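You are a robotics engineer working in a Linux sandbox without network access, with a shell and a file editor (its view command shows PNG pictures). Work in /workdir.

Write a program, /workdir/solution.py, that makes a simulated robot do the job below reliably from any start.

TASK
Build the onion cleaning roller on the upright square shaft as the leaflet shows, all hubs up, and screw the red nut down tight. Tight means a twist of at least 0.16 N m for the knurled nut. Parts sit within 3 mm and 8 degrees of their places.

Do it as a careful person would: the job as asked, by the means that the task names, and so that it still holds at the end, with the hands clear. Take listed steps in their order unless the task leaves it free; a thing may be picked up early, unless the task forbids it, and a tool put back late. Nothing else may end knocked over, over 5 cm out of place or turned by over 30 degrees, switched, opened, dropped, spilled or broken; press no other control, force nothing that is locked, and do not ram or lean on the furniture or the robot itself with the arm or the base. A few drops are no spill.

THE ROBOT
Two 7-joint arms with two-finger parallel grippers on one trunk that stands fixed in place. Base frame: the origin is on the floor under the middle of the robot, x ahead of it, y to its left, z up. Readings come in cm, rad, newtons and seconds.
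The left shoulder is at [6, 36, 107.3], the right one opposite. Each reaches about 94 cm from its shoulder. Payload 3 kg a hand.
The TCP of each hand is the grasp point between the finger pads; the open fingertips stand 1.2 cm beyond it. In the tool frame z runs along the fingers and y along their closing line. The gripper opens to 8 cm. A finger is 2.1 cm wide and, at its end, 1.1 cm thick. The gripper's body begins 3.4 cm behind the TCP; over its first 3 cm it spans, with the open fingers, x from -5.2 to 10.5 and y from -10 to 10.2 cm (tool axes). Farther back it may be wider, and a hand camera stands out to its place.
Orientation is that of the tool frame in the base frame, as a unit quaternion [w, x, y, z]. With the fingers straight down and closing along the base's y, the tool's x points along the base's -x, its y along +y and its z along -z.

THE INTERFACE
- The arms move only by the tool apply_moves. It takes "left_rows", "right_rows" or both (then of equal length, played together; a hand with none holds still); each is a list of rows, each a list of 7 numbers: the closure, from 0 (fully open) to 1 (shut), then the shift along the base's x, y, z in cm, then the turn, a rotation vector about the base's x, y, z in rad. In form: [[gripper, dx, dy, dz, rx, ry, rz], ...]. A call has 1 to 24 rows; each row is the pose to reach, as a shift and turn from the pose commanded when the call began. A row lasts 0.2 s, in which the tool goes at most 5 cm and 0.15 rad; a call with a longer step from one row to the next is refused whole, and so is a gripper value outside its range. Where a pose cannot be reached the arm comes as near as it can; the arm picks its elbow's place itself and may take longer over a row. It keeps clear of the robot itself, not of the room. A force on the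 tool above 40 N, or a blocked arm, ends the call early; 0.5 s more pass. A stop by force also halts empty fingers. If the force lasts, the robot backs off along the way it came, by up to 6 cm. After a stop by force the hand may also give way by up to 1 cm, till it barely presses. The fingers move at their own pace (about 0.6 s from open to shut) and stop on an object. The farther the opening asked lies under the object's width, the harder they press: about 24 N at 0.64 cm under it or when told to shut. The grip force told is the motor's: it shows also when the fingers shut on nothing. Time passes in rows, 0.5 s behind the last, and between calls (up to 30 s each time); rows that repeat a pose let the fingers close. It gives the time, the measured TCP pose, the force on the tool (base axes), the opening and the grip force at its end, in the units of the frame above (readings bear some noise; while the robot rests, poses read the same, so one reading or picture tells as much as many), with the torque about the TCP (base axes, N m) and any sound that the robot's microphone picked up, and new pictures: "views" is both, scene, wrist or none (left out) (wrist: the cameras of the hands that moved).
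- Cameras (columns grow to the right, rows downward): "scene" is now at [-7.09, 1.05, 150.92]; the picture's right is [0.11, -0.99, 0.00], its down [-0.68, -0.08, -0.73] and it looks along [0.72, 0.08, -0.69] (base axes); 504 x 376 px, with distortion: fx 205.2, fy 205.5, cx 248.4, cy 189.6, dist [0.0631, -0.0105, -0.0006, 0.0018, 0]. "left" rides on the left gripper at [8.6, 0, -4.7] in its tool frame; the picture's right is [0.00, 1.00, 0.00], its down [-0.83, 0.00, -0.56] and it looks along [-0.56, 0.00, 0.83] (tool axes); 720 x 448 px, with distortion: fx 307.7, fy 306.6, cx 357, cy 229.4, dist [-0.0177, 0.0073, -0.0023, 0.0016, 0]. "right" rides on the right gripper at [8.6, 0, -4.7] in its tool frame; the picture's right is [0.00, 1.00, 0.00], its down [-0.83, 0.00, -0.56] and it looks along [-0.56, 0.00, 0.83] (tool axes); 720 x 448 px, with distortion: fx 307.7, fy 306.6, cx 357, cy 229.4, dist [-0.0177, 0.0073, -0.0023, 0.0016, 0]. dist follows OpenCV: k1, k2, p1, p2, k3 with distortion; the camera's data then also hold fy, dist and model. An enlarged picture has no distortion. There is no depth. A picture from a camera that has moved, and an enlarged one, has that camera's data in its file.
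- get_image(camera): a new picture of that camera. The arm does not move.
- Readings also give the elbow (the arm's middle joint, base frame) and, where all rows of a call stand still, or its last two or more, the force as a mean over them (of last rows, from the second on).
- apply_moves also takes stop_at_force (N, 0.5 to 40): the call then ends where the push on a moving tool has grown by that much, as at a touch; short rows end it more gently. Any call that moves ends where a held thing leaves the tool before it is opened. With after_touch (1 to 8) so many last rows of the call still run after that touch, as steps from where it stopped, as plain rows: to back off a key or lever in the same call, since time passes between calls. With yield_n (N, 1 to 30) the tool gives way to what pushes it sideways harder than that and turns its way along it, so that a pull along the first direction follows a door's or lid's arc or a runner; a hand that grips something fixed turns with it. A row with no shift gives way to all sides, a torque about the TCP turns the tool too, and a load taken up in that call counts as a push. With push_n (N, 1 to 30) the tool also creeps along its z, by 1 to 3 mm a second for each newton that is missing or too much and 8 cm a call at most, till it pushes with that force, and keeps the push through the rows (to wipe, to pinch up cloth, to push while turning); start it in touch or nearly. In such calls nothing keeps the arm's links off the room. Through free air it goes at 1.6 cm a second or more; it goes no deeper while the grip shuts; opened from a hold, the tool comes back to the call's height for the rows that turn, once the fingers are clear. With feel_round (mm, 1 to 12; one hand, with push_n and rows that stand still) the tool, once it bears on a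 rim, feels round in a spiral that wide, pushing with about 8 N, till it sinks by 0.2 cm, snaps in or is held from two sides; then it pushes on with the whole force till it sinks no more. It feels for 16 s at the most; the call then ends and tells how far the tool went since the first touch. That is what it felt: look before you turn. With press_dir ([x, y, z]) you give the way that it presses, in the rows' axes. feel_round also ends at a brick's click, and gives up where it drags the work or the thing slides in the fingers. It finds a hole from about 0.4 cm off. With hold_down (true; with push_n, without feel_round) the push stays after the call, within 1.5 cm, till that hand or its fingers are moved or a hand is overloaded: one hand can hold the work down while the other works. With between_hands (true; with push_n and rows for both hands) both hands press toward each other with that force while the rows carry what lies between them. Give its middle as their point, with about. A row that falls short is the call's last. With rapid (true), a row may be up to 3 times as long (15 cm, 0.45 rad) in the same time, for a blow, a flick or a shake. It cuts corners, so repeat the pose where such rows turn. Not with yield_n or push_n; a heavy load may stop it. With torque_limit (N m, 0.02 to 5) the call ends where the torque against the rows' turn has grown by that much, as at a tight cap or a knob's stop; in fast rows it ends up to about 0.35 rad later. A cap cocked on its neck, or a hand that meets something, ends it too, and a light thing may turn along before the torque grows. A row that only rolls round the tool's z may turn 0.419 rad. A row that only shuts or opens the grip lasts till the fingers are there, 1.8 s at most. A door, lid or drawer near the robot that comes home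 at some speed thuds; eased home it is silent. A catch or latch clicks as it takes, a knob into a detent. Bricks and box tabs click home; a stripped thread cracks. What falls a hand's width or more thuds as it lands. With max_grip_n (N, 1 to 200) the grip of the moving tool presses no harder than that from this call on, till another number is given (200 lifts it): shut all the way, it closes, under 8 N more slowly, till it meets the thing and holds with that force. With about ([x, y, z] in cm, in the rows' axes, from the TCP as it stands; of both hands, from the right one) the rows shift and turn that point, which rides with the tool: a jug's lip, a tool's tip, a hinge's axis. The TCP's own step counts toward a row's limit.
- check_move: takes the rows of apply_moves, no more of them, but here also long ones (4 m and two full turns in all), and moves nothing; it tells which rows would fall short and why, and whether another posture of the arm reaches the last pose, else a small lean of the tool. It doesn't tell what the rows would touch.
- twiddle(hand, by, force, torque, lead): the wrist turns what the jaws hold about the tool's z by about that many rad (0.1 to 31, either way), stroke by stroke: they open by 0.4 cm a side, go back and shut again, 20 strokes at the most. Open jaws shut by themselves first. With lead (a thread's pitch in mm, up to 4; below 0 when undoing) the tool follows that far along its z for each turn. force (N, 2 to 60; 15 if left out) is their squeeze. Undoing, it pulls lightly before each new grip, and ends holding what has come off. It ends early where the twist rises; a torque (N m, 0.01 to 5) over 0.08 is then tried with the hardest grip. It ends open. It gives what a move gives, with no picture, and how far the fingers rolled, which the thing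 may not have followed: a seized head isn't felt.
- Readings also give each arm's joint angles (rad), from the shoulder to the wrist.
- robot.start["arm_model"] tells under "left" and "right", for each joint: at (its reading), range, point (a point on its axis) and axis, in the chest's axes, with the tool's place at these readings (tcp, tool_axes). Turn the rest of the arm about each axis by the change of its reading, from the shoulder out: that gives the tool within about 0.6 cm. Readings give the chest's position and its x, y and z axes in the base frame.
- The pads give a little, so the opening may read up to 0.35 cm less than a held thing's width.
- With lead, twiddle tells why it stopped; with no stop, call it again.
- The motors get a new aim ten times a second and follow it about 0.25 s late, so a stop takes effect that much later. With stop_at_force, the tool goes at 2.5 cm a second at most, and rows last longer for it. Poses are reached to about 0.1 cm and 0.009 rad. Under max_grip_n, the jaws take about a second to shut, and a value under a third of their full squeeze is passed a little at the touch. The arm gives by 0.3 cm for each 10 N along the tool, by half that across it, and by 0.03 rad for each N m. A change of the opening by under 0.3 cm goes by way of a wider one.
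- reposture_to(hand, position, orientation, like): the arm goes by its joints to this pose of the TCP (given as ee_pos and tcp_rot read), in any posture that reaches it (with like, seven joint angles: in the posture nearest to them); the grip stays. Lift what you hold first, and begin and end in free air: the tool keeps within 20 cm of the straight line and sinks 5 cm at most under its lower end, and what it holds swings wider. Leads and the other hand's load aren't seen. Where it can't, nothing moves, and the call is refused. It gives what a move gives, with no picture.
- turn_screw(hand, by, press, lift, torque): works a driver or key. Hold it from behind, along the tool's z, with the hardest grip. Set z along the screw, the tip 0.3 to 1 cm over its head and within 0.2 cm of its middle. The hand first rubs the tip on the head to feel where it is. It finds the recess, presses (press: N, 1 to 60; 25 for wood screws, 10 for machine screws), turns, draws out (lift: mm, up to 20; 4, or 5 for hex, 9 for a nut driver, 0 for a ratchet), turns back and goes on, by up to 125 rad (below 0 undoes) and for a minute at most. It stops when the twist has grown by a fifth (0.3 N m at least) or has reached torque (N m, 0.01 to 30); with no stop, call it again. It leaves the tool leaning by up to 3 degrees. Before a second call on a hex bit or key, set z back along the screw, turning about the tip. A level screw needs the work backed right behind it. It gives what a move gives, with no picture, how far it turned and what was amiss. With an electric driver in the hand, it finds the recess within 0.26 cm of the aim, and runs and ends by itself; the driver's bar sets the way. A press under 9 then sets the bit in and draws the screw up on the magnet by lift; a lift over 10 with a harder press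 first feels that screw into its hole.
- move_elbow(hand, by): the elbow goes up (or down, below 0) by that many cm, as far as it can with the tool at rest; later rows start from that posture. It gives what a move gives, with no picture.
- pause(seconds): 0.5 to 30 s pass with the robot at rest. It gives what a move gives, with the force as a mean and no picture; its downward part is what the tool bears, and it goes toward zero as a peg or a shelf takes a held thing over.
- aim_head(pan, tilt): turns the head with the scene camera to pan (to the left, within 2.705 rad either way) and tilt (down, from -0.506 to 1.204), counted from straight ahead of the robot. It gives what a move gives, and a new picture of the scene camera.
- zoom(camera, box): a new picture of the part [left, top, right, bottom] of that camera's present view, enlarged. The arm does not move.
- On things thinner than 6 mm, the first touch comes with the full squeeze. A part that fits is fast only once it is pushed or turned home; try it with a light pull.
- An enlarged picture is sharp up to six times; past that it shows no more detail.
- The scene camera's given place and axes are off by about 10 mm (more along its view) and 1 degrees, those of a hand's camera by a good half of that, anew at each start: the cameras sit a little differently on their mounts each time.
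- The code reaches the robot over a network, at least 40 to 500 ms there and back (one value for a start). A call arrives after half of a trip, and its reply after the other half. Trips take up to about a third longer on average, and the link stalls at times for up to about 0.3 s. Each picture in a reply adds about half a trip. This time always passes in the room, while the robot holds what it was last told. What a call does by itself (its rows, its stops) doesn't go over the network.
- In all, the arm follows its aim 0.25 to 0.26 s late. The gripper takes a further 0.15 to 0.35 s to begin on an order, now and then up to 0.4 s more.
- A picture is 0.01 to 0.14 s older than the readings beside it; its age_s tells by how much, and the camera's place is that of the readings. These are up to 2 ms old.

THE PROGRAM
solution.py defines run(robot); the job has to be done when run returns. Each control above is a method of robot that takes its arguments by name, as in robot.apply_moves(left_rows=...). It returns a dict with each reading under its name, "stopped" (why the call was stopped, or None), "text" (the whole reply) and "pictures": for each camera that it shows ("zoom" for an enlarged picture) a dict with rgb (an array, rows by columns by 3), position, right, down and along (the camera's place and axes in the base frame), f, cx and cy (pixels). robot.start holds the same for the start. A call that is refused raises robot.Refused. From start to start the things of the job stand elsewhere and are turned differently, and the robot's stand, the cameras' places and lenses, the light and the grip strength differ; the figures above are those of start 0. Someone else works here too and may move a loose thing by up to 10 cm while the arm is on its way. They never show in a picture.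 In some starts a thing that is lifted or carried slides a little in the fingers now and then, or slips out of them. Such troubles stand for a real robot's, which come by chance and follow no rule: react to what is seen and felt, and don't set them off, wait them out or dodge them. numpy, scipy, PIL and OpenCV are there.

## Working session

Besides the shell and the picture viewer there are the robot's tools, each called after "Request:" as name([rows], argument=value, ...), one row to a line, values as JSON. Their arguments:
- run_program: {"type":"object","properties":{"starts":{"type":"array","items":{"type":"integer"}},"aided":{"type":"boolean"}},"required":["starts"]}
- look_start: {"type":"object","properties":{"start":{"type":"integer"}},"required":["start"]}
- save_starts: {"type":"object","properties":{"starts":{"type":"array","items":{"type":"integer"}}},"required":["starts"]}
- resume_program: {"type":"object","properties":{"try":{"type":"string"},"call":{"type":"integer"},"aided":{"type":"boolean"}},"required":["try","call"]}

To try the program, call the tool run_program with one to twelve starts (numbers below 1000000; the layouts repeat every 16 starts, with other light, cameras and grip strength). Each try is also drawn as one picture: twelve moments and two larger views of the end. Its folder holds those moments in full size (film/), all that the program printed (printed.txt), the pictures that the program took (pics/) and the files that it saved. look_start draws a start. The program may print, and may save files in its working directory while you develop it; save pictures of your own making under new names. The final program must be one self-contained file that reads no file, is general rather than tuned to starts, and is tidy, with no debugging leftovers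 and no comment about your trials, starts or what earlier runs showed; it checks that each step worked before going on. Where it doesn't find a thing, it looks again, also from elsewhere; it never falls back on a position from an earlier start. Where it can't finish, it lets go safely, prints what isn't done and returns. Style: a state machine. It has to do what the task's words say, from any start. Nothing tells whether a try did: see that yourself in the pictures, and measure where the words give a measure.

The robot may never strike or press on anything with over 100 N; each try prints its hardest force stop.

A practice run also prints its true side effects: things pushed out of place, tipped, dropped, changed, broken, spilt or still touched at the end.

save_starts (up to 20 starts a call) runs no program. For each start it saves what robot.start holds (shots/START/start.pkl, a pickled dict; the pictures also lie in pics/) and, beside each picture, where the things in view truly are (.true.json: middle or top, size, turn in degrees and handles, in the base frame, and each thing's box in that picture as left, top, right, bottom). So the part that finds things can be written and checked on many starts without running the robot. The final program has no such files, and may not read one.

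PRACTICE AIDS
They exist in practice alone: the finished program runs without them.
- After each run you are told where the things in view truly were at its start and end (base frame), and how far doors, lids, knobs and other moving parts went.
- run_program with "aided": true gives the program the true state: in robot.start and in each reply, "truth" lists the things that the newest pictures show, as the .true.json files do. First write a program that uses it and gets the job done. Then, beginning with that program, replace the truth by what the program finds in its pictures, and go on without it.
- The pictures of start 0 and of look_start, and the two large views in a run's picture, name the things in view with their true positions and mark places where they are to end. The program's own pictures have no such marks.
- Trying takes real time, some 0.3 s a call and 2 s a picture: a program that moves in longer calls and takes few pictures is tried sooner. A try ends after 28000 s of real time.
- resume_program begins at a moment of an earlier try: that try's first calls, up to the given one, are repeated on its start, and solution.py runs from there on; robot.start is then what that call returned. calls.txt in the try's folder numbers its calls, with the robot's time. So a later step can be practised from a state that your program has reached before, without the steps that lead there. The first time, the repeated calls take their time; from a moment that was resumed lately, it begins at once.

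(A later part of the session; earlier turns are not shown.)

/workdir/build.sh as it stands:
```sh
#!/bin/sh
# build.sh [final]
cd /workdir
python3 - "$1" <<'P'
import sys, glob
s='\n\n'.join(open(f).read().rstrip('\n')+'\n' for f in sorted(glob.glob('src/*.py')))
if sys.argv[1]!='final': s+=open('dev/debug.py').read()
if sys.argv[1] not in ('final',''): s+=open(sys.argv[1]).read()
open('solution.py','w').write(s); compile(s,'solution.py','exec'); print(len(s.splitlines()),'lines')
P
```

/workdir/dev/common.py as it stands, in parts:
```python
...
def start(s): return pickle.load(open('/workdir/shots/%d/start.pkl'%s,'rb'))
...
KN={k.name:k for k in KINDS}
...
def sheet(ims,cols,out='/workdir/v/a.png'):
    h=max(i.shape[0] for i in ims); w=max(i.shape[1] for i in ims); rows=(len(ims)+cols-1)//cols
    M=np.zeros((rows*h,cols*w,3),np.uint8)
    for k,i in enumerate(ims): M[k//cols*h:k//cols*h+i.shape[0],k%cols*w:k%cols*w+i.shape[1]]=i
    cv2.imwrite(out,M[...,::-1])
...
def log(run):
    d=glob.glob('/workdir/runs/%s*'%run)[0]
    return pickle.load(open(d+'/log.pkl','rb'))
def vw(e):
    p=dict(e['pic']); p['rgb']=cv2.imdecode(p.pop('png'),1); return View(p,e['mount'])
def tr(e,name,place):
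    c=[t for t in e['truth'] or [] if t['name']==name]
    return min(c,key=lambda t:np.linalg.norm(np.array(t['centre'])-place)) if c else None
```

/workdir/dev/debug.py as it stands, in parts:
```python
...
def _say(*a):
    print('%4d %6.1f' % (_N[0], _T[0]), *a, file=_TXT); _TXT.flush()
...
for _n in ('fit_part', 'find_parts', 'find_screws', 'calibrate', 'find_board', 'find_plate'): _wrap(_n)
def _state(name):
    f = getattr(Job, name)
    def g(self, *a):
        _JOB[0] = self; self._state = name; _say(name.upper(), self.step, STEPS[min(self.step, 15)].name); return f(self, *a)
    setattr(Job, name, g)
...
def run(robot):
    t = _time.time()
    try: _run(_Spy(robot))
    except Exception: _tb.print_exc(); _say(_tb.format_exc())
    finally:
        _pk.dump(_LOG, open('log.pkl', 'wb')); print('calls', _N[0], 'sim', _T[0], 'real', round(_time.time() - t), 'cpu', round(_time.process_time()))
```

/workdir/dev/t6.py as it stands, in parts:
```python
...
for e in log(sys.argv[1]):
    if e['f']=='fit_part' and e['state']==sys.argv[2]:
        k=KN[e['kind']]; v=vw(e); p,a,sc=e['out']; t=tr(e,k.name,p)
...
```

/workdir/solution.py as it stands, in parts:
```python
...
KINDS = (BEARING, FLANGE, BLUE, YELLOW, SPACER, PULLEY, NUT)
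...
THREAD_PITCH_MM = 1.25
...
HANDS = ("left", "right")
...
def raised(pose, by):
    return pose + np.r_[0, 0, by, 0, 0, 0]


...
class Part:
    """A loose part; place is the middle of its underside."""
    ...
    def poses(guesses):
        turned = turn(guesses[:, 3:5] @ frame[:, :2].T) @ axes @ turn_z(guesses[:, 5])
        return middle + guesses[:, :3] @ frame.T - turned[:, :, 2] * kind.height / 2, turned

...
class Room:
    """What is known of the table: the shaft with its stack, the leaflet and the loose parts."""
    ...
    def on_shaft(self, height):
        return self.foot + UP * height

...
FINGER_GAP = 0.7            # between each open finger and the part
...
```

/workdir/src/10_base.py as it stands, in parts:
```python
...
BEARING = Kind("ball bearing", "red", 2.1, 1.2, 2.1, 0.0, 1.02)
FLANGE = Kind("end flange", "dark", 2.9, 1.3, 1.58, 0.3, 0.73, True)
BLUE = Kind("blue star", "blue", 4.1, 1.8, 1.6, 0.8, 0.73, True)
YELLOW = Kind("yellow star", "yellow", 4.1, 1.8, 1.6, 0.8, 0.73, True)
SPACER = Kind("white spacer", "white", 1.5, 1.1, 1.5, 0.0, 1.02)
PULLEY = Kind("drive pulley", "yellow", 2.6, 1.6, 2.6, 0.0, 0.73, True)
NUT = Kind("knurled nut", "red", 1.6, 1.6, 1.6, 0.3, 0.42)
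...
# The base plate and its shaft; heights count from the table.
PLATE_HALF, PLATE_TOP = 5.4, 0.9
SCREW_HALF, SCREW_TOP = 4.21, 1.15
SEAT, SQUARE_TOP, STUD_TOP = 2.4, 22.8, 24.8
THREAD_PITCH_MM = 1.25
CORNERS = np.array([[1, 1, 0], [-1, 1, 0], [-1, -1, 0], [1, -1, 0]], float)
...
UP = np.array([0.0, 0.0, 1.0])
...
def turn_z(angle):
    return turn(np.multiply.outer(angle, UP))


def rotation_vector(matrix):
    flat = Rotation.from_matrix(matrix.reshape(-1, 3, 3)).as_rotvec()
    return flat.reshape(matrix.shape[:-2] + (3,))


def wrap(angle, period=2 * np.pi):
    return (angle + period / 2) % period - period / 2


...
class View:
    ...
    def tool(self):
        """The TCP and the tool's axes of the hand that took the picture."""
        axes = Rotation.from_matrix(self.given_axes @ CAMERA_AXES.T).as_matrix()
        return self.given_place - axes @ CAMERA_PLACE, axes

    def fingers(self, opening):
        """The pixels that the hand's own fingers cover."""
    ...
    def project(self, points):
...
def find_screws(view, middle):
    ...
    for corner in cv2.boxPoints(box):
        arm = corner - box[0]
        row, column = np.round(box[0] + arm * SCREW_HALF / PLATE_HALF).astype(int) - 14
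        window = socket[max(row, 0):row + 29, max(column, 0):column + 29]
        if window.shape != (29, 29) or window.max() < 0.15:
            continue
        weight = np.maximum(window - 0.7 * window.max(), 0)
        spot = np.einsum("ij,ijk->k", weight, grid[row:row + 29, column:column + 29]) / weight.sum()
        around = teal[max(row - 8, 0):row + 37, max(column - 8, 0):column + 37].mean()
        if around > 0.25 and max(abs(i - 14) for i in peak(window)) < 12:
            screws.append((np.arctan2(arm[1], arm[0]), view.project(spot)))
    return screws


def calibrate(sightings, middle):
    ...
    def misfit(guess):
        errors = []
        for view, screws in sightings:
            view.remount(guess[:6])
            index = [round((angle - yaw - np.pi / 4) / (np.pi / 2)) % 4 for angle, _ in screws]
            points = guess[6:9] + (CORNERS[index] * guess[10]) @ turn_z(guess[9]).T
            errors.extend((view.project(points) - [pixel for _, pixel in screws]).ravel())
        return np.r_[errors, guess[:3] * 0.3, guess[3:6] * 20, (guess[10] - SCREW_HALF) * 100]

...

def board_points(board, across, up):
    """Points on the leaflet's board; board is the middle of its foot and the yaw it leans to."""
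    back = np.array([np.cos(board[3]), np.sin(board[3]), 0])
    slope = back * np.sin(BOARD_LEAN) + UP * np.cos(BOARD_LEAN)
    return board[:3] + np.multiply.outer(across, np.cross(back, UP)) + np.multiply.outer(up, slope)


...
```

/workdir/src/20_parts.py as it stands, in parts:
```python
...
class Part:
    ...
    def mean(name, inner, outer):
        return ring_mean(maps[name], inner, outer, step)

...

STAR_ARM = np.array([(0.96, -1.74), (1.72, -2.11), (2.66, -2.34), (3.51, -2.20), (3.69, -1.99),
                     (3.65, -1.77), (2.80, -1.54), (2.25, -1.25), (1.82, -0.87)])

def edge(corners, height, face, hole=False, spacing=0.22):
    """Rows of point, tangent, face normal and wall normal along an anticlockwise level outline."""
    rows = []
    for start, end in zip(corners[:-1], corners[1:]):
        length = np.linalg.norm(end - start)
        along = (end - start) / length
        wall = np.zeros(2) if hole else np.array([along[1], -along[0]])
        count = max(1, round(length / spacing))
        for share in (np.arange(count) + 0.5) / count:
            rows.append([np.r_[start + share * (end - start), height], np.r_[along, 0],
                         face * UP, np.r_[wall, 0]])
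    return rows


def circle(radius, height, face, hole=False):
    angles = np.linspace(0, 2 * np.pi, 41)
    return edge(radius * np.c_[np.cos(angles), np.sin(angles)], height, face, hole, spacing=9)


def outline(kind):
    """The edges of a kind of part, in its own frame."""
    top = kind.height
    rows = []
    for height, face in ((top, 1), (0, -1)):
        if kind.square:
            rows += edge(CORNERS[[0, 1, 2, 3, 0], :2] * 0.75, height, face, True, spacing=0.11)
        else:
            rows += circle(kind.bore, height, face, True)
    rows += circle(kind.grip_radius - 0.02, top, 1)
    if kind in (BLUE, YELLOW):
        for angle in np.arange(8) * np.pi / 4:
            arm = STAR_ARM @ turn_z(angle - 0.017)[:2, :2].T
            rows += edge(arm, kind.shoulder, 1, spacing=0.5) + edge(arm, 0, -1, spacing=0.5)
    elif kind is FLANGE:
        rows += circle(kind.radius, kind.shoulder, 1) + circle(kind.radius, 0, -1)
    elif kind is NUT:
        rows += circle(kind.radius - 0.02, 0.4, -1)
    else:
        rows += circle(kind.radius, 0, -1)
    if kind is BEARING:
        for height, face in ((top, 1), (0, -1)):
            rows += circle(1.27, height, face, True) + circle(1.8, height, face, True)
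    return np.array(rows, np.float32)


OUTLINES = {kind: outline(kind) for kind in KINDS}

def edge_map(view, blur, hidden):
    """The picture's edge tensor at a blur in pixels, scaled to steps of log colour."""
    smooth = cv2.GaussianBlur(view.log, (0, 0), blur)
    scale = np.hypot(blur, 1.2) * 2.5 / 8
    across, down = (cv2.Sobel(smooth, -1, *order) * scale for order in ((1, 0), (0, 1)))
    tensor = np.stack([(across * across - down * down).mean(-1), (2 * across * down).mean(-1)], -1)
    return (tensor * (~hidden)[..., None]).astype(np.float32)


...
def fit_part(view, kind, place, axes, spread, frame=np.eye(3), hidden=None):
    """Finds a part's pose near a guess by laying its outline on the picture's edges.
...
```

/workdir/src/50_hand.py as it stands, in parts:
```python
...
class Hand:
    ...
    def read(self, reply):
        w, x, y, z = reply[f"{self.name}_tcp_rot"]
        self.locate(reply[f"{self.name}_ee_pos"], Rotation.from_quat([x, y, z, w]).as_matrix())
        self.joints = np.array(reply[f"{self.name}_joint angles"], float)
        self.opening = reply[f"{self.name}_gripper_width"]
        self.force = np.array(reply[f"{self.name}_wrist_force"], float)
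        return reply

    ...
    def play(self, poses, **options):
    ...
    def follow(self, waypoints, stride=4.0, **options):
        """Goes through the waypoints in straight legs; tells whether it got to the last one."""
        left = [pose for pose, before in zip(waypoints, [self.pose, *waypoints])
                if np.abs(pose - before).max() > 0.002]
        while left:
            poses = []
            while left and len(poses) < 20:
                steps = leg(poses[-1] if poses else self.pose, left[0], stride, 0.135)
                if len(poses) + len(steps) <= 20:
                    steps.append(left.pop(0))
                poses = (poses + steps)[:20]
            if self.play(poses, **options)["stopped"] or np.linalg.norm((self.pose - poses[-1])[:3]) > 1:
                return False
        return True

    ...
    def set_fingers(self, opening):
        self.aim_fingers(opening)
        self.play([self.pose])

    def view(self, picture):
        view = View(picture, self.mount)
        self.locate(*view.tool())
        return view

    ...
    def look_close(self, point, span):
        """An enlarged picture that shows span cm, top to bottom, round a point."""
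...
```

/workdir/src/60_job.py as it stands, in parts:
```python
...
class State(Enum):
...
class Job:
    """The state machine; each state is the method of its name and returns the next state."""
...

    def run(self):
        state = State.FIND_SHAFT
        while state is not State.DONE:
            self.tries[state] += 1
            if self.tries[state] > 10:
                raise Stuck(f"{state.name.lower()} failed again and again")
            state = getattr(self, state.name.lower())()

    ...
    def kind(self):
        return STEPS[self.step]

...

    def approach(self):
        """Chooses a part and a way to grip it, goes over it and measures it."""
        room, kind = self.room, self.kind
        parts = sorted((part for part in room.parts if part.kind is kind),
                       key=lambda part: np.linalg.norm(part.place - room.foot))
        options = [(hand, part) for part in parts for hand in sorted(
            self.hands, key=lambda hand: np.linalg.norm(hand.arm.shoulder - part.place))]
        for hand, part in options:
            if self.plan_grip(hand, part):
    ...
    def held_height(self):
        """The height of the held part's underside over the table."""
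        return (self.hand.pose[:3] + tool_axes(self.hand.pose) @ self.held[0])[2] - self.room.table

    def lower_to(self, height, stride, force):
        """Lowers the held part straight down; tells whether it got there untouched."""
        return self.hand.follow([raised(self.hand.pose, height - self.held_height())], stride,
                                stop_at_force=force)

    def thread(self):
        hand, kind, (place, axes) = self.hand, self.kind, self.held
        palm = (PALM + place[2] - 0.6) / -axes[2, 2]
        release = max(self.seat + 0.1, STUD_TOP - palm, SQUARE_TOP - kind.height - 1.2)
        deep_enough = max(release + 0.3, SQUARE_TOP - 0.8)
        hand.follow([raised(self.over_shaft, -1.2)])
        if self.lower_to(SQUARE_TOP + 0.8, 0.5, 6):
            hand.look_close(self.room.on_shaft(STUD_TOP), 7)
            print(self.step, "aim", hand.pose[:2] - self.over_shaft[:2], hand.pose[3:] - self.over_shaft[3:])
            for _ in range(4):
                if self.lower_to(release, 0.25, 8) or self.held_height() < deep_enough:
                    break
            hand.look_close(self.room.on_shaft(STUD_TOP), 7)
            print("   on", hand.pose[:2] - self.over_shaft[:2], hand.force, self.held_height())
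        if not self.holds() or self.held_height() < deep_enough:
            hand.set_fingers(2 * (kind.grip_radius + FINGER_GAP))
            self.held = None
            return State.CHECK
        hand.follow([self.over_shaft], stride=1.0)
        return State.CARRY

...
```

```bash
cd /workdir && python3 - <<'E'
p='/workdir/src/10_base.py'; s=open(p).read()
s=s.replace('PLATE_HALF, PLATE_TOP = 5.4, 0.9\nSCREW_HALF, SCREW_TOP = 4.21, 1.15','PLATE_HALF, PLATE_TOP = 5.4, 1.0\nSCREW_HALF, SCREW_TOP = 4.2, 1.25')
s=s.replace('SEAT, SQUARE_TOP, STUD_TOP = 2.4, 22.8, 24.8','SEAT, SQUARE_TOP, STUD_TOP = 2.4, 22.9, 24.9')
old=s[s.index('            points = guess[6:9] + (CORNERS[index] * guess[10])'):s.index('def board_points')]
new='''            points = guess[6:9] + (CORNERS[index] * SCREW_HALF) @ turn_z(guess[9]).T
            error = view.project(points) - [pixel for _, pixel in screws]
            errors.extend((error - 0.8 * error.mean(0)).ravel())    # the arm's own error is common
        return np.r_[errors, guess[:3] * 0.15, guess[3:6] * 5]

    first = least_squares(misfit, np.r_[np.zeros(6), middle, yaw])
    fit = least_squares(misfit, first.x, loss="cauchy", f_scale=0.4)
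    return fit.x[:6], fit.x[6:9], fit.x[9], np.median(np.abs(fit.fun[:-6]))


'''
s=s.replace(old,new)
s=s.replace("teal[max(row - 8, 0):row + 37, max(column - 8, 0):column + 37].mean()","teal[max(row - 8, 0):row + 37, max(column - 8, 0):column + 37].mean()")
open(p,'w').write(s)
E
cd dev && cat > t9.py <<'E'
from common import *
M={'left':np.array([-0.42,0.06,0.30,-0.011,-0.0135,0.0128]),'right':np.array([0.23,0.40,0.785,0.002,0.002,0.003])}
items={}
for run in ['007','008']:
  for e in log(run):
    if e['f']=='fit_part' and e['state'] in('carry','approach') and not (run=='007' and e['n']>44) and e['n']!=323:
        k=KN[e['kind']]; e['mount']=M[e['hand']]; v=vw(e); t=tr(e,k.name,e['out'][0]); T=np.array(t['centre'])-UP*k.height/2
        if e['state']=='approach': T[2]=74
        hid=v.fingers(e['opening']); ray=T+UP*k.height/2-v.place; ray/=np.linalg.norm(ray); side=np.cross(ray,UP); side/=np.linalg.norm(side)
        F=np.c_[side,np.cross(ray,side),ray]
        p,a,sc=fit_part(v,k,T,turn_z(np.radians(t['yaw'])),(.2,.2,0,0,0,.03),F,hid)
        print(e['state'],e['hand'],k.name,(p-T)@F,round(sc,2)); items.setdefault(k.name.replace('yellow','blue'),[]).append((v,hid,p,a,e['state']))
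pickle.dump({k:[(v.picture,v.place,v.axes,h,p,a,s) for v,h,p,a,s in L] for k,L in items.items()},open('/tmp/items.pkl','wb'))
ims=[]
for name,L in items.items():
    k=KN[name]; rs=np.arange(.2,3.1,.01); hs=np.arange(2.0,-.2,-.01); acc=np.zeros((3,len(hs),len(rs)))
    for v,hid,p,a,st in L:
        ten=edge_map(v,.8,hid); d=v.place-p; a0=np.arctan2(d[1],d[0])
        for an in np.arange(0,2*np.pi,.08):
            u=np.array([np.cos(an+a0),np.sin(an+a0),0]); P=p+rs[None,:,None]*u+hs[:,None,None]*UP
            px=v.project(P); al=v.project(P+.02*np.cross(UP,u))-px; al/=np.linalg.norm(al,axis=-1,keepdims=True)
            val=cv2.remap(ten,px.astype('f4'),None,1)
            s=np.sqrt(np.maximum(val[...,0]*(al[...,1]**2-al[...,0]**2)-val[...,1]*2*al[...,0]*al[...,1],0))
            acc[0 if np.cos(an)>0 else 1]+=s/(s+.12)*(1 if st=='carry' else .5)
    acc[2]=acc[0]*acc[1]; im=np.moveaxis((acc/acc.max((1,2),keepdims=True))**2,0,-1); im[...,2]=np.sqrt(im[...,2])*0; im=cv2.resize((im*255).astype('u1'),None,fx=2,fy=2)
    for r in np.arange(.5,3.1,.5): cv2.line(im,(int((r-.2)*200),0),(int((r-.2)*200),439),(70,70,160)); cv2.putText(im,'%.1f'%r,(int((r-.2)*200),435),0,.4,(255,255,255))
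    for h in np.arange(0,2.1,.5): cv2.line(im,(0,int((2-h)*200)),(579,int((2-h)*200)),(70,70,160)); cv2.putText(im,'%.1f'%h,(0,int((2-h)*200)+10),0,.4,(255,255,255))
    cv2.putText(im,name,(200,15),0,.5,(255,255,255)); ims.append(im)
sheet(ims,3)
E
python3 t9.py
```

```text
approach right ball bearing [0.05 0.13 0.  ] 0.8
carry right ball bearing [0.07 0.11 0.  ] 0.55
carry right ball bearing [-0.01  0.14  0.  ] 0.51
approach right ball bearing [ 0.04  0.09 -0.  ] 0.8
carry right ball bearing [0.03 0.04 0.  ] 0.53
approach right end flange [ 0.06  0.12 -0.  ] 0.7
approach right end flange [ 0.05  0.08 -0.  ] 0.7
carry right end flange [-0.01  0.09  0.  ] 0.37
approach left blue star [ 0.01  0.01 -0.  ] 0.74
carry left blue star [-0.09  0.1   0.  ] 0.46
approach right white spacer [-0.01  0.11  0.  ] 0.8
approach right white spacer [-0.02  0.1  -0.  ] 0.8
carry right white spacer [-0.03  0.14  0.  ] 0.39
approach left yellow star [-0.01  0.07  0.  ] 0.77
carry left yellow star [-0.    0.07  0.  ] 0.43
approach right white spacer [0.02 0.03 0.  ] 0.81
approach right white spacer [ 0.03  0.05 -0.  ] 0.79
carry right white spacer [-0.05  0.1   0.  ] 0.41
approach left blue star [ 0.02  0.1  -0.  ] 0.73
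carry left blue star [-0.02  0.12 -0.  ] 0.47
approach right white spacer [0.03 0.13 0.  ] 0.8
carry right white spacer [-0.04  0.11  0.  ] 0.34
approach left yellow star [ 0.04  0.08 -0.  ] 0.83
carry left yellow star [0.05 0.03 0.  ] 0.53
approach right white spacer [0.01 0.12 0.  ] 0.8
carry right white spacer [ 0.04  0.12 -0.  ] 0.39
approach left blue star [0.01 0.02 0.  ] 0.71
carry left blue star [ 0.01  0.06 -0.  ] 0.44
approach right end flange [0.03 0.1  0.  ] 0.7
carry right end flange [-0.04  0.11 -0.  ] 0.48
approach right ball bearing [0.11 0.08 0.  ] 0.81
carry right ball bearing [0.02 0.13 0.  ] 0.54
approach right white spacer [ 0.04  0.1  -0.  ] 0.78
carry right white spacer [-0.    0.14 -0.  ] 0.44
approach right drive pulley [ 0.03 -0.02 -0.  ] 0.79
carry right drive pulley [ 0.02  0.06 -0.  ] 0.6
approach right knurled nut [ 0.05  0.06 -0.  ] 0.73
carry right knurled nut [ 0.01  0.06 -0.  ] 0.46
```

View /workdir/v/a.png

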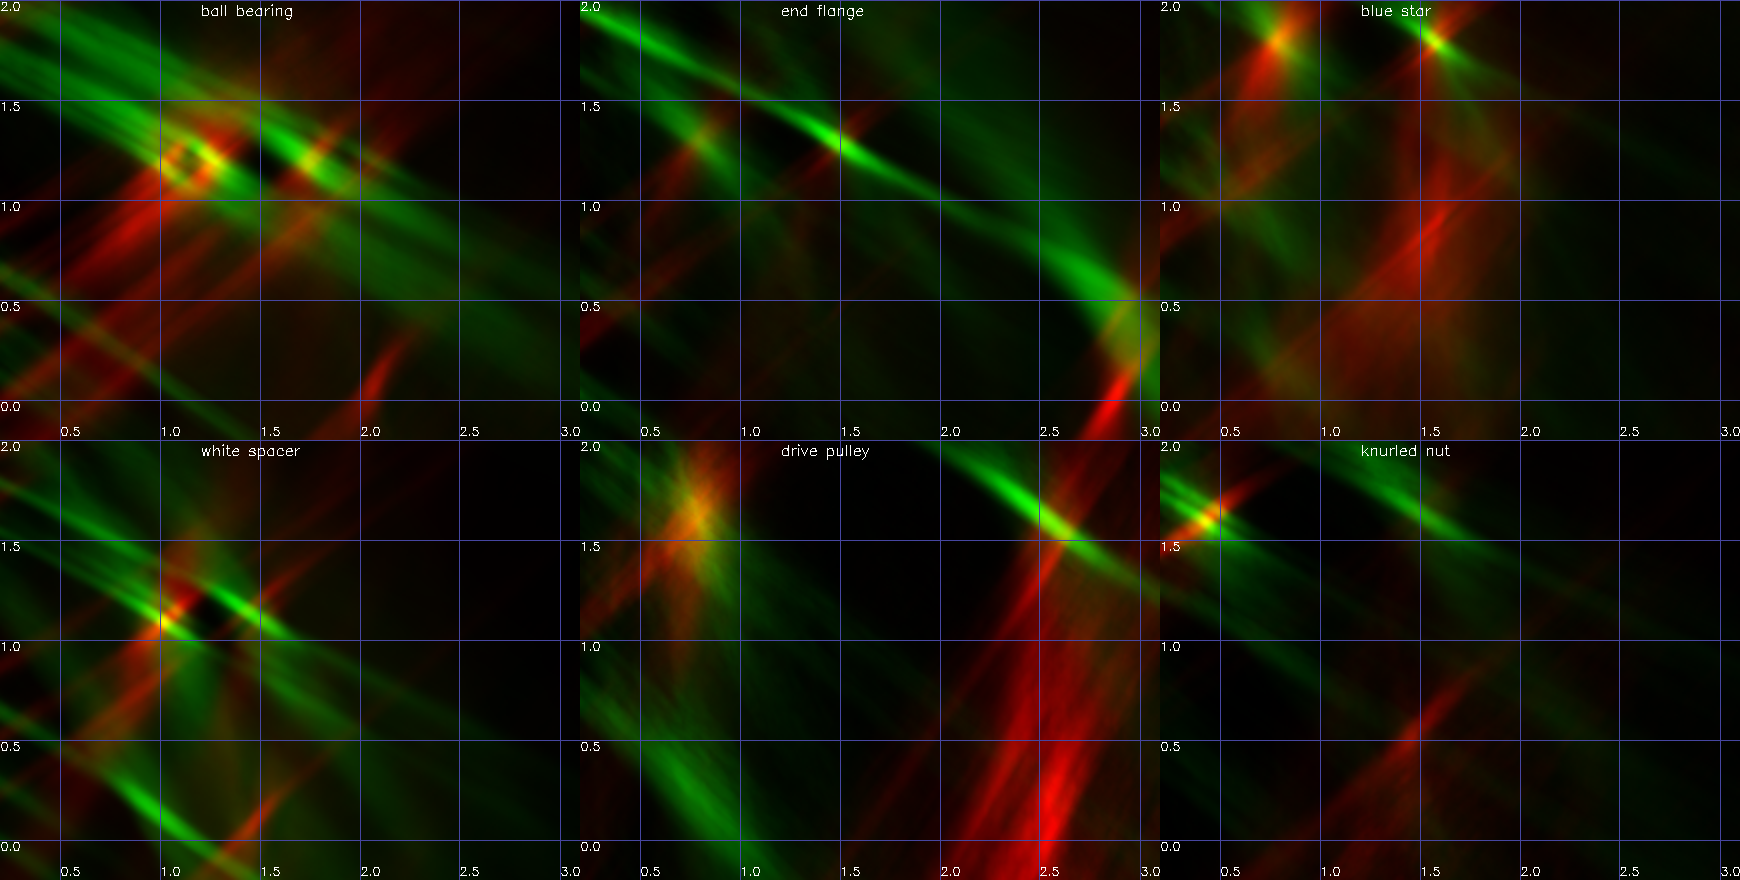

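```bash
cd /workdir && python3 - <<'E'
p='/workdir/src/20_parts.py'; s=open(p).read()
old=s[s.index('def circle('):s.index('def edge_map')]
new='''def circle(radius, height, face, hole=False):
    angles = np.linspace(0, 2 * np.pi, 41)
    return edge(radius * np.c_[np.cos(angles), np.sin(angles)], height, face, hole, spacing=9)


def square_hole(height):
    corners = CORNERS[[0, 1, 2, 3, 0], :2] * 0.765
    return edge(corners, height, 1, True, 0.11) + edge(corners, 0, -1, True, 0.11)


def star_edges():
    rows = square_hole(1.8) + circle(1.575, 1.8, 1)
    for angle in np.arange(8) * np.pi / 4:
        arm = STAR_ARM @ turn_z(angle)[:2, :2].T
        rows += edge(arm, 0.8, 1, spacing=0.5) + edge(arm, 0, -1, spacing=0.5)
    return rows


OUTLINES = {kind: np.array(rows, np.float32) for kind, rows in {
    BEARING: (circle(2.02, 1.2, 1) + circle(2.04, 0, -1) + circle(1.75, 1.2, 1, True)
              + circle(1.26, 1.2, 1, True) + circle(1.04, 1.2, 1, True)),
    FLANGE: square_hole(1.3) + circle(1.5, 1.3, 1) + circle(2.88, 0.33, 1) + circle(2.87, 0, -1),
    BLUE: star_edges(),
    YELLOW: star_edges(),
    SPACER: circle(1.46, 1.1, 1) + circle(1.45, 0, -1) + circle(1.04, 1.1, 1, True),
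    PULLEY: square_hole(1.6) + circle(2.56, 1.6, 1) + circle(2.55, 0, -1),
    NUT: circle(1.52, 1.6, 1) + circle(1.5, 0.5, -1) + circle(0.43, 1.6, 1, True),
}.items()}


'''
s=s.replace(old,new)
import numpy as np
A=np.array([(0.96, -1.74), (1.72, -2.11), (2.66, -2.34), (3.51, -2.20), (3.69, -1.99),(3.65, -1.77), (2.80, -1.54), (2.25, -1.25), (1.82, -0.87)])
a=-0.021; A=A@np.array([[np.cos(a),np.sin(a)],[-np.sin(a),np.cos(a)]])
t=['(%.2f, %.2f)'%tuple(r) for r in A]
old=s[s.index('STAR_ARM = '):s.index('def edge(')]
s=s.replace(old,'STAR_ARM = np.array(['+', '.join(t[:5])+',\n                     '+', '.join(t[5:])+'])\n\n\n')
open(p,'w').write(s)
p='/workdir/src/10_base.py'; s=open(p).read()
s=s.replace('2.9, 1.3, 1.58, 0.3, 0.73, True','2.9, 1.3, 1.52, 0.33, 0.73, True')
open(p,'w').write(s)
E
grep -A3 "GRIP" runs/008_start0/log.txt | grep "move.* 1 {}" | awk '{for(i=1;i<=NF;i++) if($i=="w") printf "%s ", $(i+1)}'; echo
cd dev && cat > t10.py <<'E'
from common import *
M={'left':np.array([-0.42,0.06,0.30,-0.011,-0.0135,0.0128]),'right':np.array([0.23,0.40,0.785,0.002,0.002,0.003])}
out=[]
for run in ['007','008']:
  for e in log(run):
    if e['f']=='fit_part' and e['state'] in('carry',) and not (run=='007' and e['n']>44):
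        k=KN[e['kind']]; e['mount']=M[e['hand']]; v=vw(e); t=tr(e,k.name,e['out'][0]); T=np.array(t['centre'])
        hid=v.fingers(e['opening']); ray=T-v.place; ray/=np.linalg.norm(ray); side=np.cross(ray,UP); side/=np.linalg.norm(side)
        F=np.c_[side,np.cross(ray,side),ray]; tcp,R=v.tool()
        p,a,sc=fit_part(v,k,e['args'][0],e['args'][1],(0.6, 0.15, 0.6, 0.01, 0.2, 0.3),R,hid)
        d=p+a[:,2]*k.height/2-T
        out.append('%s %s ray %s tool %s tilt %s/%s yaw %.1f sc %.2f'%(k.name,e['hand'],d@F,d@R,np.degrees(rotation_vector(a@turn_z(-np.arctan2(a[1,0],a[0,0])))@R)[:2],t['tilt'],wrap(np.degrees(np.arctan2(a[1,0],a[0,0]))-t['yaw'],90)*k.square,sc))
print('\n'.join(sorted(out)))
E
python3 t10.py
```

```text
4.1 2.82 3.03 0.0 2.84 3.03 4.44 2.88 3.1 2.84 3.07 2.87 3.08 2.87 4.11 2.86 5.09 3.05 
ball bearing right ray [ 0.03  0.06 -0.05] tool [ 0.08 -0.03  0.02] tilt [ 0.21 -0.21]/0 yaw -0.0 sc 0.59
ball bearing right ray [-0.01  0.1   0.11] tool [-0.04  0.01  0.14] tilt [0.75 0.28]/2 yaw -0.0 sc 0.64
ball bearing right ray [0.02 0.09 0.05] tool [ 0.   -0.02  0.11] tilt [ 0.28 -0.79]/0 yaw -0.0 sc 0.64
ball bearing right ray [0.05 0.09 0.17] tool [-0.09 -0.05  0.17] tilt [-0.13 -1.64]/0 yaw -0.0 sc 0.62
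blue star left ray [-0.04  0.12  0.1 ] tool [-0.01  0.04  0.16] tilt [-0.44 -0.29]/0 yaw -0.1 sc 0.50
blue star left ray [-0.1   0.08  0.11] tool [-0.04  0.1   0.13] tilt [0.28 0.28]/0 yaw -0.1 sc 0.48
blue star left ray [0.02 0.05 0.19] tool [-0.13 -0.01  0.15] tilt [0.31 0.14]/1 yaw -0.2 sc 0.49
drive pulley right ray [0.03 0.06 0.03] tool [ 0.   -0.03  0.07] tilt [-0.26  0.  ]/0 yaw 0.2 sc 0.66
end flange right ray [-0.01  0.1   0.1 ] tool [-0.03  0.01  0.14] tilt [-0.08  0.85]/0 yaw -1.2 sc 0.48
end flange right ray [-0.05  0.11 -0.04] tool [0.09 0.05 0.07] tilt [-0.33  1.2 ]/0 yaw 1.2 sc 0.53
knurled nut right ray [0.03 0.03 0.27] tool [-0.21 -0.03  0.17] tilt [ 0.79 -2.33]/0 yaw -0.0 sc 0.52
knurled nut right ray [0.05 0.06 0.22] tool [-0.15 -0.06  0.17] tilt [-0.51  0.88]/3 yaw -0.0 sc 0.53
white spacer right ray [-0.    0.11  0.07] tool [-0.    0.    0.14] tilt [0.11 0.8 ]/0 yaw 0.0 sc 0.48
white spacer right ray [-0.03  0.12  0.18] tool [-0.08  0.03  0.2 ] tilt [-0.42  0.1 ]/0 yaw 0.0 sc 0.41
white spacer right ray [-0.04  0.09  0.08] tool [-0.02  0.04  0.12] tilt [-0.2   1.08]/0 yaw -0.0 sc 0.40
white spacer right ray [-0.06  0.07  0.22] tool [-0.15  0.05  0.18] tilt [-0.42 -0.17]/0 yaw -0.0 sc 0.47
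white spacer right ray [0.04 0.1  0.11] tool [-0.04 -0.04  0.14] tilt [0.01 0.14]/0 yaw -0.0 sc 0.47
yellow star left ray [-0.01  0.05  0.23] tool [-0.15  0.02  0.17] tilt [-0.58  0.1 ]/0 yaw 0.7 sc 0.48
yellow star left ray [0.06 0.03 0.05] tool [-0.03 -0.06  0.05] tilt [ 0.16 -0.  ]/0 yaw -0.2 sc 0.54
```

```bash
cd /workdir && python3 - <<'E'
p='/workdir/dev/debug.py'; s=open(p).read()
s=s.replace('''        _JOB[0] = self; self._state = name;''','''        if name in ('approach', 'survey', 'carry', 'screw', 'check', 'thread', 'grip'): _CK[_N[0]] = _snap(self, name)
        _JOB[0] = self; self._state = name;''')
s=s.replace('''def _state(name):''','''_CK = {}
def _snap(job, name):
    r = job.room
    return _pk.dumps(dict(state=name, step=job.step, hand=job.hand.name, held=job.held,
        hands=[{k: v for k, v in h.__dict__.items() if k in ('mount', 'shaft', 'closure', 'pose')} for h in job.hands],
        room={k: v for k, v in r.__dict__.items() if k != 'parts'}, parts=[(p.kind.name, p.place, p.score) for p in r.parts],
        extra={k: v for k, v in job.__dict__.items() if isinstance(v, np.ndarray)}))
def _state(name):''')
s=s.replace("_pk.dump(_LOG, open('log.pkl', 'wb'));","_pk.dump(_LOG, open('log.pkl', 'wb')); _pk.dump(_CK, open('ck.pkl', 'wb'));")
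open(p,'w').write(s)
p='/workdir/src/60_job.py'; s=open(p).read()
s=s.replace('''    def run(self):
        state = State.FIND_SHAFT
''','''    def run(self, state=State.FIND_SHAFT):
''')
s=s.replace('''            hand.look_close(self.room.on_shaft(STUD_TOP), 7)
            print(self.step, "aim", hand.pose[:2] - self.over_shaft[:2], hand.pose[3:] - self.over_shaft[3:])
''','').replace('''            hand.look_close(self.room.on_shaft(STUD_TOP), 7)
            print("   on", hand.pose[:2] - self.over_shaft[:2], hand.force, self.held_height())
''','')
open(p,'w').write(s)
p='/workdir/src/50_hand.py'; s=open(p).read()
s=s.replace('''            if self.play(poses, **options)["stopped"] or''','''            poses += poses[-1:] * (0 if left or options else 2)     # lets the arm come to rest
            if self.play(poses, **options)["stopped"] or''')
open(p,'w').write(s)
E
cat > dev/resume.py <<'E'
# resume.py RUN CALL [extra.py]  -> builds solution.py that goes on from that checkpoint
import sys, glob, pickle, base64, zlib, os, re, numpy as np
run,n=sys.argv[1],int(sys.argv[2]); d=glob.glob('/workdir/runs/%s*'%run)[0]
s=int(re.search(r'start(\d+)',d).group(1))
ck=pickle.load(open(d+'/ck.pkl','rb'))[n]
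st=pickle.load(open(d+'/first.pkl','rb'))
blob=base64.b64encode(zlib.compress(pickle.dumps((ck,st)))).decode()
code='''
import base64, zlib
_ck, _st = _pk.loads(zlib.decompress(base64.b64decode("%s"))); _ck = _pk.loads(_ck)
_init = Job.__init__; _jrun = Job.run
def _i(self, robot):
    robot.start = {**_st, **{k: v for k, v in robot.start.items() if k not in ('pictures', 'arm_model')}}
    for p in _st['pictures'].values(): p['rgb'] = np.zeros(p['shape'], 'u1')
    _init(self, robot); _N[0] = %d
    for h, d in zip(self.hands, _ck['hands']): h.__dict__.update(d); h.read(robot.start)
    self.hand = self.hands[HANDS.index(_ck['hand'])]; self.step = _ck['step']; self.held = _ck['held']; self.__dict__.update(_ck['extra'])
    self.room = Room(None); self.room.__dict__.update(_ck['room'])
    self.room.parts = [Part({k.name: k for k in KINDS}[k], p, s) for k, p, s in _ck['parts']]
Job.__init__ = _i
Job.run = lambda self: _jrun(self, State[_ck['state'].upper()])
'''%(blob,n)
if len(sys.argv)>3: code+=open(sys.argv[3]).read()
open('/tmp/extra.py','w').write(code); os.system('/workdir/build.sh /tmp/extra.py'); print(os.path.basename(d),pickle.loads(ck)['state'],pickle.loads(ck)['step'])
E
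python3 - <<'E'
p='/workdir/dev/debug.py'; s=open(p).read()
s=s.replace('''    t = _time.time()
''','''    t = _time.time()
    if 'arm_model' in robot.start:
        _pk.dump({**robot.start, 'pictures': {c: {**{k: v for k, v in p.items() if k != 'rgb'}, 'shape': p['rgb'].shape} for c, p in robot.start['pictures'].items()}}, open('first.pkl', 'wb'))
''')
open(p,'w').write(s)
import pickle, numpy as np
st=pickle.load(open('/workdir/shots/0/start.pkl','rb'))
pickle.dump({**st, 'pictures': {c: {**{k: v for k, v in p.items() if k != 'rgb'}, 'shape': p['rgb'].shape} for c, p in st['pictures'].items()}},open('/workdir/runs/008_start0/first.pkl','wb'))
foot=np.array([67.47,4.01,74.0])
ck=dict(state='approach',step=15,hand='right',held=None,extra={},
 hands=[dict(mount=np.array([-0.42,0.06,0.30,-0.011,-0.0135,0.0128]),shaft=(np.array([67.53,4.03,74]),0.0),closure=.4),dict(mount=np.array([0.23,0.40,0.785,0.002,0.002,0.003]),shaft=(foot,0.0),closure=0.17)],
 room=dict(foot=foot,yaw=0.0,board=np.array([85.75,.75,74,0]),stack=23.5,stack_radius=4.1),parts=[('knurled nut',np.array([76.1,-28.2,74]),1.0)])
pickle.dump({313:pickle.dumps(ck)},open('/workdir/runs/008_start0/ck.pkl','wb'))
E
cat > dev/x1.py <<'E'
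def _measure(self): pass
_m = Job.measure_held
def measure_held(self):
    keep = self.held; _m(self); _say('held', keep[0], self.held[0]); self.held = keep
Job.measure_held = measure_held
def screw(self):
    hand = self.hand; R = self.robot
    def see(tag):
        v = hand.look_close(hand.pose[:3] - UP, 6); r = R.get_image(camera='scene') if 0 else None
        _say(tag, hand.pose, self.held_height(), hand.force, [t for t in _TRUTH[0] if 'nut' in t['name']])
    hand.follow([raised(self.over_shaft, -1.2)])
    see('over')
    self.lower_to(self.seat, 0.12, 3); see('touch')
    r = hand.play([hand.pose] * 5, push_n=6, feel_round=3); _say(r['text']); see('felt')
    for _ in range(6):
        r = hand.read(R.twiddle(hand=hand.name, by=12 if _ == 0 else 31, lead=THREAD_PITCH_MM, torque=0.3))
        _say(r['text']); see('tw')
        if r["stopped"]: break
    self.held = None
    hand.set_fingers(2 * (NUT.grip_radius + FINGER_GAP))
    return State.CHECK
Job.screw = screw
E
python3 dev/resume.py 008 313 dev/x1.py
```

```text
1304 lines
008_start0 approach 15
```

Request:
resume_program(try="008_start0", call=313, aided=true)

```text
start 0: the program ran to its end; ended at 832 s after 24 calls; force stops 0; side effects: none; picture: runs/009_start0/film.png
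truly, at the start (base frame, cm): ball bearing middle [69.4, -6.5, 74.6], turned -62.0 degrees; end flange middle [78.1, -7.4, 74.6], turned -111.0 degrees; blue star middle [62.5, 18.1, 74.9], turned -75.0 degrees; white spacer middle [62.4, -7.1, 74.5], turned -69.0 degrees; yellow star middle [63.0, 34.5, 74.9], turned -83.0 degrees; white spacer middle [63.8, -14.0, 74.5], turned -104.0 degrees; blue star middle [74.4, 34.0, 74.9], turned -77.0 degrees; white spacer middle [59.9, -19.5, 74.5], turned -85.0 degrees; yellow star middle [90.0, 32.0, 74.9], turned -78.0 degrees; white spacer middle [62.6, -27.0, 74.5], turned -94.0 degrees; blue star middle [77.3, 15.4, 74.9], turned -49.0 degrees; end flange middle [79.9, -16.9, 74.6], turned -96.0 degrees; ball bearing middle [72.1, -17.4, 74.6], turned -86.0 degrees; white spacer middle [66.7, -21.5, 74.5], turned -89.0 degrees; drive pulley middle [86.4, -28.0, 74.8], turned -63.0 degrees; knurled nut middle [76.0, -28.2, 74.8], turned 94.0 degrees
truly, at the end (base frame, cm): ball bearing middle [67.6, 4.0, 77.0], turned -77.0 degrees; end flange middle [67.5, 4.0, 78.2], turned -92.0 degrees; blue star middle [67.5, 4.0, 79.8], turned -90.0 degrees; white spacer middle [67.5, 4.1, 84.1], turned -71.0 degrees; yellow star middle [67.5, 4.0, 82.7], turned -87.0 degrees; white spacer middle [67.5, 4.1, 81.2], turned -80.0 degrees; blue star middle [67.5, 4.0, 90.2], turned -90.0 degrees; white spacer middle [67.5, 4.0, 87.0], turned -60.0 degrees; yellow star middle [67.5, 4.1, 88.4], turned -89.0 degrees; white spacer middle [62.6, -27.0, 74.5], turned -94.0 degrees; blue star middle [67.5, 4.0, 85.5], turned 0.0 degrees; end flange middle [79.9, -16.9, 74.6], turned -96.0 degrees; ball bearing middle [72.1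, -17.4, 74.6], turned -86.0 degrees; white spacer middle [66.7, -21.5, 74.5], turned -89.0 degrees; drive pulley middle [86.4, -28.0, 74.8], turned -63.0 degrees; knurled nut middle [67.5, 4.0, 98.2], turned 116.0 degrees
calls 337 sim 832.0 real 208 cpu 6
```

```bash
cd /workdir/runs/009_start0 && grep -v -E "^(left|right|chest|head|t:)" log.txt | cut -c1-330 | sed -n '1,200p' | grep -v "plan "
```

```text
 313    0.0 APPROACH 15 knurled nut
 314  622.6    move right 19 {} [76.19, -28.22, 82.61] F [0.0, -0.3, 0.4] w 4.61 q [-0.14  0.82  0.3   1.53 -0.31  0.84 -2.12]  
 315  622.6   parts [('knurled', 75.9, -28.2, 0.99), ('white', 67.2, -21.8, 0.82), ('end', 80.1, -19.4, 0.63)] 0.2
 315  622.6   fit knurled nut place [ 76.04 -28.21  74.  ] moved [ 0.09 -0.01  0.  ] turn [0. 0. 0.] score 0.76 1.2
 315  622.6 GRIP 15 knurled nut
 316  626.1    move right 5 {} [75.96, -28.34, 78.05] F [0.7, -0.4, -0.1] w 4.61 q [-0.13  0.9   0.29  1.52 -0.32  0.77 -2.12]  
 317  628.4    move right 8 {'stop_at_force': 6} [76.04, -28.25, 75.69] F [0.6, -0.1, -0.1] w 4.61 q [-0.12  0.95  0.28  1.49 -0.33  0.74 -2.11]  
 318  630.0    move right 1 {} [76.04, -28.26, 75.69] F [0.2, -0.2, -0.2] w 3.03 q [-0.12  0.95  0.28  1.49 -0.33  0.74 -2.11]  
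 319  631.5    move right 4 {} [76.04, -28.26, 79.19] F [-1.1, 0.4, -0.1] w 3.03 q [-0.14  0.88  0.3   1.52 -0.32  0.79 -2.12]  
 319  631.5 CARRY 15 knurled nut
 320  636.7    move right 22 {} [67.35, 3.95, 102.47] F [-0.7, 0.4, -1.0] w 3.03 q [ 0.22  0.7   0.52  1.25 -0.34  1.28 -2.06]  
 321  636.7   fit knurled nut place [ 67.07   4.07 100.59] moved [-0.25  0.1  -0.22] turn [0.13 2.14 0.  ] score 0.55 1.2
 321  636.7 held [0.   0.   1.65] [-0.27 -0.02  1.87]
 322  639.9    move right 4 {} [67.61, 4.04, 101.36] F [-0.2, -0.1, 0.2] w 3.03 q [ 0.23  0.72  0.52  1.25 -0.34  1.26 -2.06]  
 323  639.9 over [ 67.56   4.04 101.38   2.8   -0.    -0.  ] 25.728544060057175 [-0.2 -0.1  0.2] [{'name': 'knurled nut', 'centre': [67.6, 4.1, 100.5], 'size': [3.2, 3.2, 1.6], 'yaw': 116.0, 'tilt': 0, 'foot_top_z': [99.7, 101.3]}]
 324  643.9    move right 20 {'stop_at_force': 3} [67.56, 4.01, 99.85] F [0.3, -0.5, 0.9] w 3.03 q [ 0.23  0.72  0.51  1.28 -0.35  1.23 -2.05] stopped in row 15 (right hand): the force on the tool changed by as much as was asked; the commanded pose now lies on the row's line, as far along as the tool got 
 325  643.9 touch [67.51  4.01 99.84  2.8   0.   -0.  ] 24.18931968495241 [ 0.3 -0.5  0.9] [{'name': 'knurled nut', 'centre': [67.5, 4.0, 99.0], 'size': [3.2, 3.2, 1.6], 'yaw': 116.0, 'tilt': 0, 'foot_top_z': [98.2, 99.8]}]
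 326  651.9    move right 5 {'push_n': 6, 'feel_round': 3} [67.55, 4.0, 99.85] F [1.1, 0.9, 1.0] w 3.03 q [ 0.22  0.72  0.51  1.28 -0.35  1.22 -2.05] stopped in row 5 (right hand): it sank and bears again, or is held from two sides; the commanded pose is now the measured one 
 326  651.9 t: 651.9
the right tool went since the first touch: [-0.01, -0.01, 0.0]
stopped in row 5 (right hand): it sank and bears again, or is held from two sides; the commanded pose is now the measured one
 327  651.9 felt [67.5   4.02 99.85  2.8  -0.    0.  ] 24.197110972801 [1.1 0.9 1. ] [{'name': 'knurled nut', 'centre': [67.5, 4.0, 99.0], 'size': [3.2, 3.2, 1.6], 'yaw': 116.0, 'tilt': 0, 'foot_top_z': [98.2, 99.8]}]
 328  695.0    twiddle {'hand': 'right', 'by': 12, 'lead': 1.25, 'torque': 0.3} None t: 695.0 | left_ee_pos: [44.0, 36.05, 116.16] | left_tcp_rot: [0.002, 0.014, 1.0, 0.003] | left_wrist_force: [-0.4, 0.3, 0.7] | left_mean force: [0.14, -0.09, 0.13] | left_wrist_torque: [0.01, -0.04, -0.01] | left_gripper_width: 4.56 | left_gras
 328  695.0 t: 695.0
fingers rolled: 12.008
strokes: 5
 329  695.0 tw [67.45  4.03 99.62  0.22 -0.   -0.  ] 23.967694601224252 [-0.2  0.6  0.4] [{'name': 'knurled nut', 'centre': [67.5, 4.0, 98.7], 'size': [3.2, 3.2, 1.6], 'yaw': 148.0, 'tilt': 0, 'foot_top_z': [97.9, 99.5]}]
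 330  761.6    twiddle {'hand': 'right', 'by': 31, 'lead': 1.25, 'torque': 0.3} None t: 761.6 | left_ee_pos: [44.0, 36.05, 116.16] | left_tcp_rot: [0.002, 0.014, 1.0, 0.003] | left_wrist_force: [0.7, 1.1, 0.5] | left_mean force: [-0.08, -0.03, -0.08] | left_wrist_torque: [-0.02, 0.03, 0.0] | left_gripper_width: 4.56 | left_grasp
 330  761.6 t: 761.6
fingers rolled: 17.104
strokes: 6
 331  761.6 tw [67.45  4.04 99.33 -1.2   0.   -0.  ] 23.683973577259394 [ 0.1  0.5 -0.2] [{'name': 'knurled nut', 'centre': [67.5, 4.0, 98.4], 'size': [3.2, 3.2, 1.6], 'yaw': -113.0, 'tilt': 0, 'foot_top_z': [97.6, 99.2]}]
 332  823.2    twiddle {'hand': 'right', 'by': 31, 'lead': 1.25, 'torque': 0.3} the twist at the wrist rose to the torque asked for t: 823.2 | left_ee_pos: [44.0, 36.05, 116.16] | left_tcp_rot: [0.002, 0.014, 1.0, 0.003] | left_wrist_force: [0.3, 0.1, 0.2] | left_mean force: [-0.07, 0.1, -0.05] | left_wrist_torque: [0.0, 0.0, 0.
 332  823.2 t: 823.2
fingers rolled: 10.071
strokes: 6
stopped: the twist at the wrist rose to the torque asked for
 333  823.2 tw [67.44  4.   99.24  1.22 -0.    0.  ] 23.59170979798496 [ 0.2 -0.5 -0.1] [{'name': 'knurled nut', 'centre': [67.5, 4.0, 98.2], 'size': [3.2, 3.2, 1.6], 'yaw': 116.0, 'tilt': 0, 'foot_top_z': [97.4, 99.0]}]
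 334  825.0    move right 1 {} [67.48, 4.02, 99.26] F [0.3, -0.6, 0.7] w 4.61 q [ 0.38  0.68  0.28  1.3  -0.19  1.18 -0.55]  
 334  825.0 CHECK 15 knurled nut
 335  826.7    move right 5 {} [67.46, 3.98, 105.34] F [-0.1, -0.9, -0.2] w 4.61 q [ 0.39  0.65  0.28  1.2  -0.18  1.32 -0.56]  
 336  826.7   fit knurled nut place [67.5   4.05 97.28] moved [ 0.03  0.04 -0.22] turn [0. 0. 0.] score 0.77 1.3
 337  832.0    move right 15 {} [44.13, -36.01, 116.44] F [0.0, -0.6, 0.3] w 4.61 q [-0.01 -0.56  0.01  2.38  0.    1.33 -0.03]  
```

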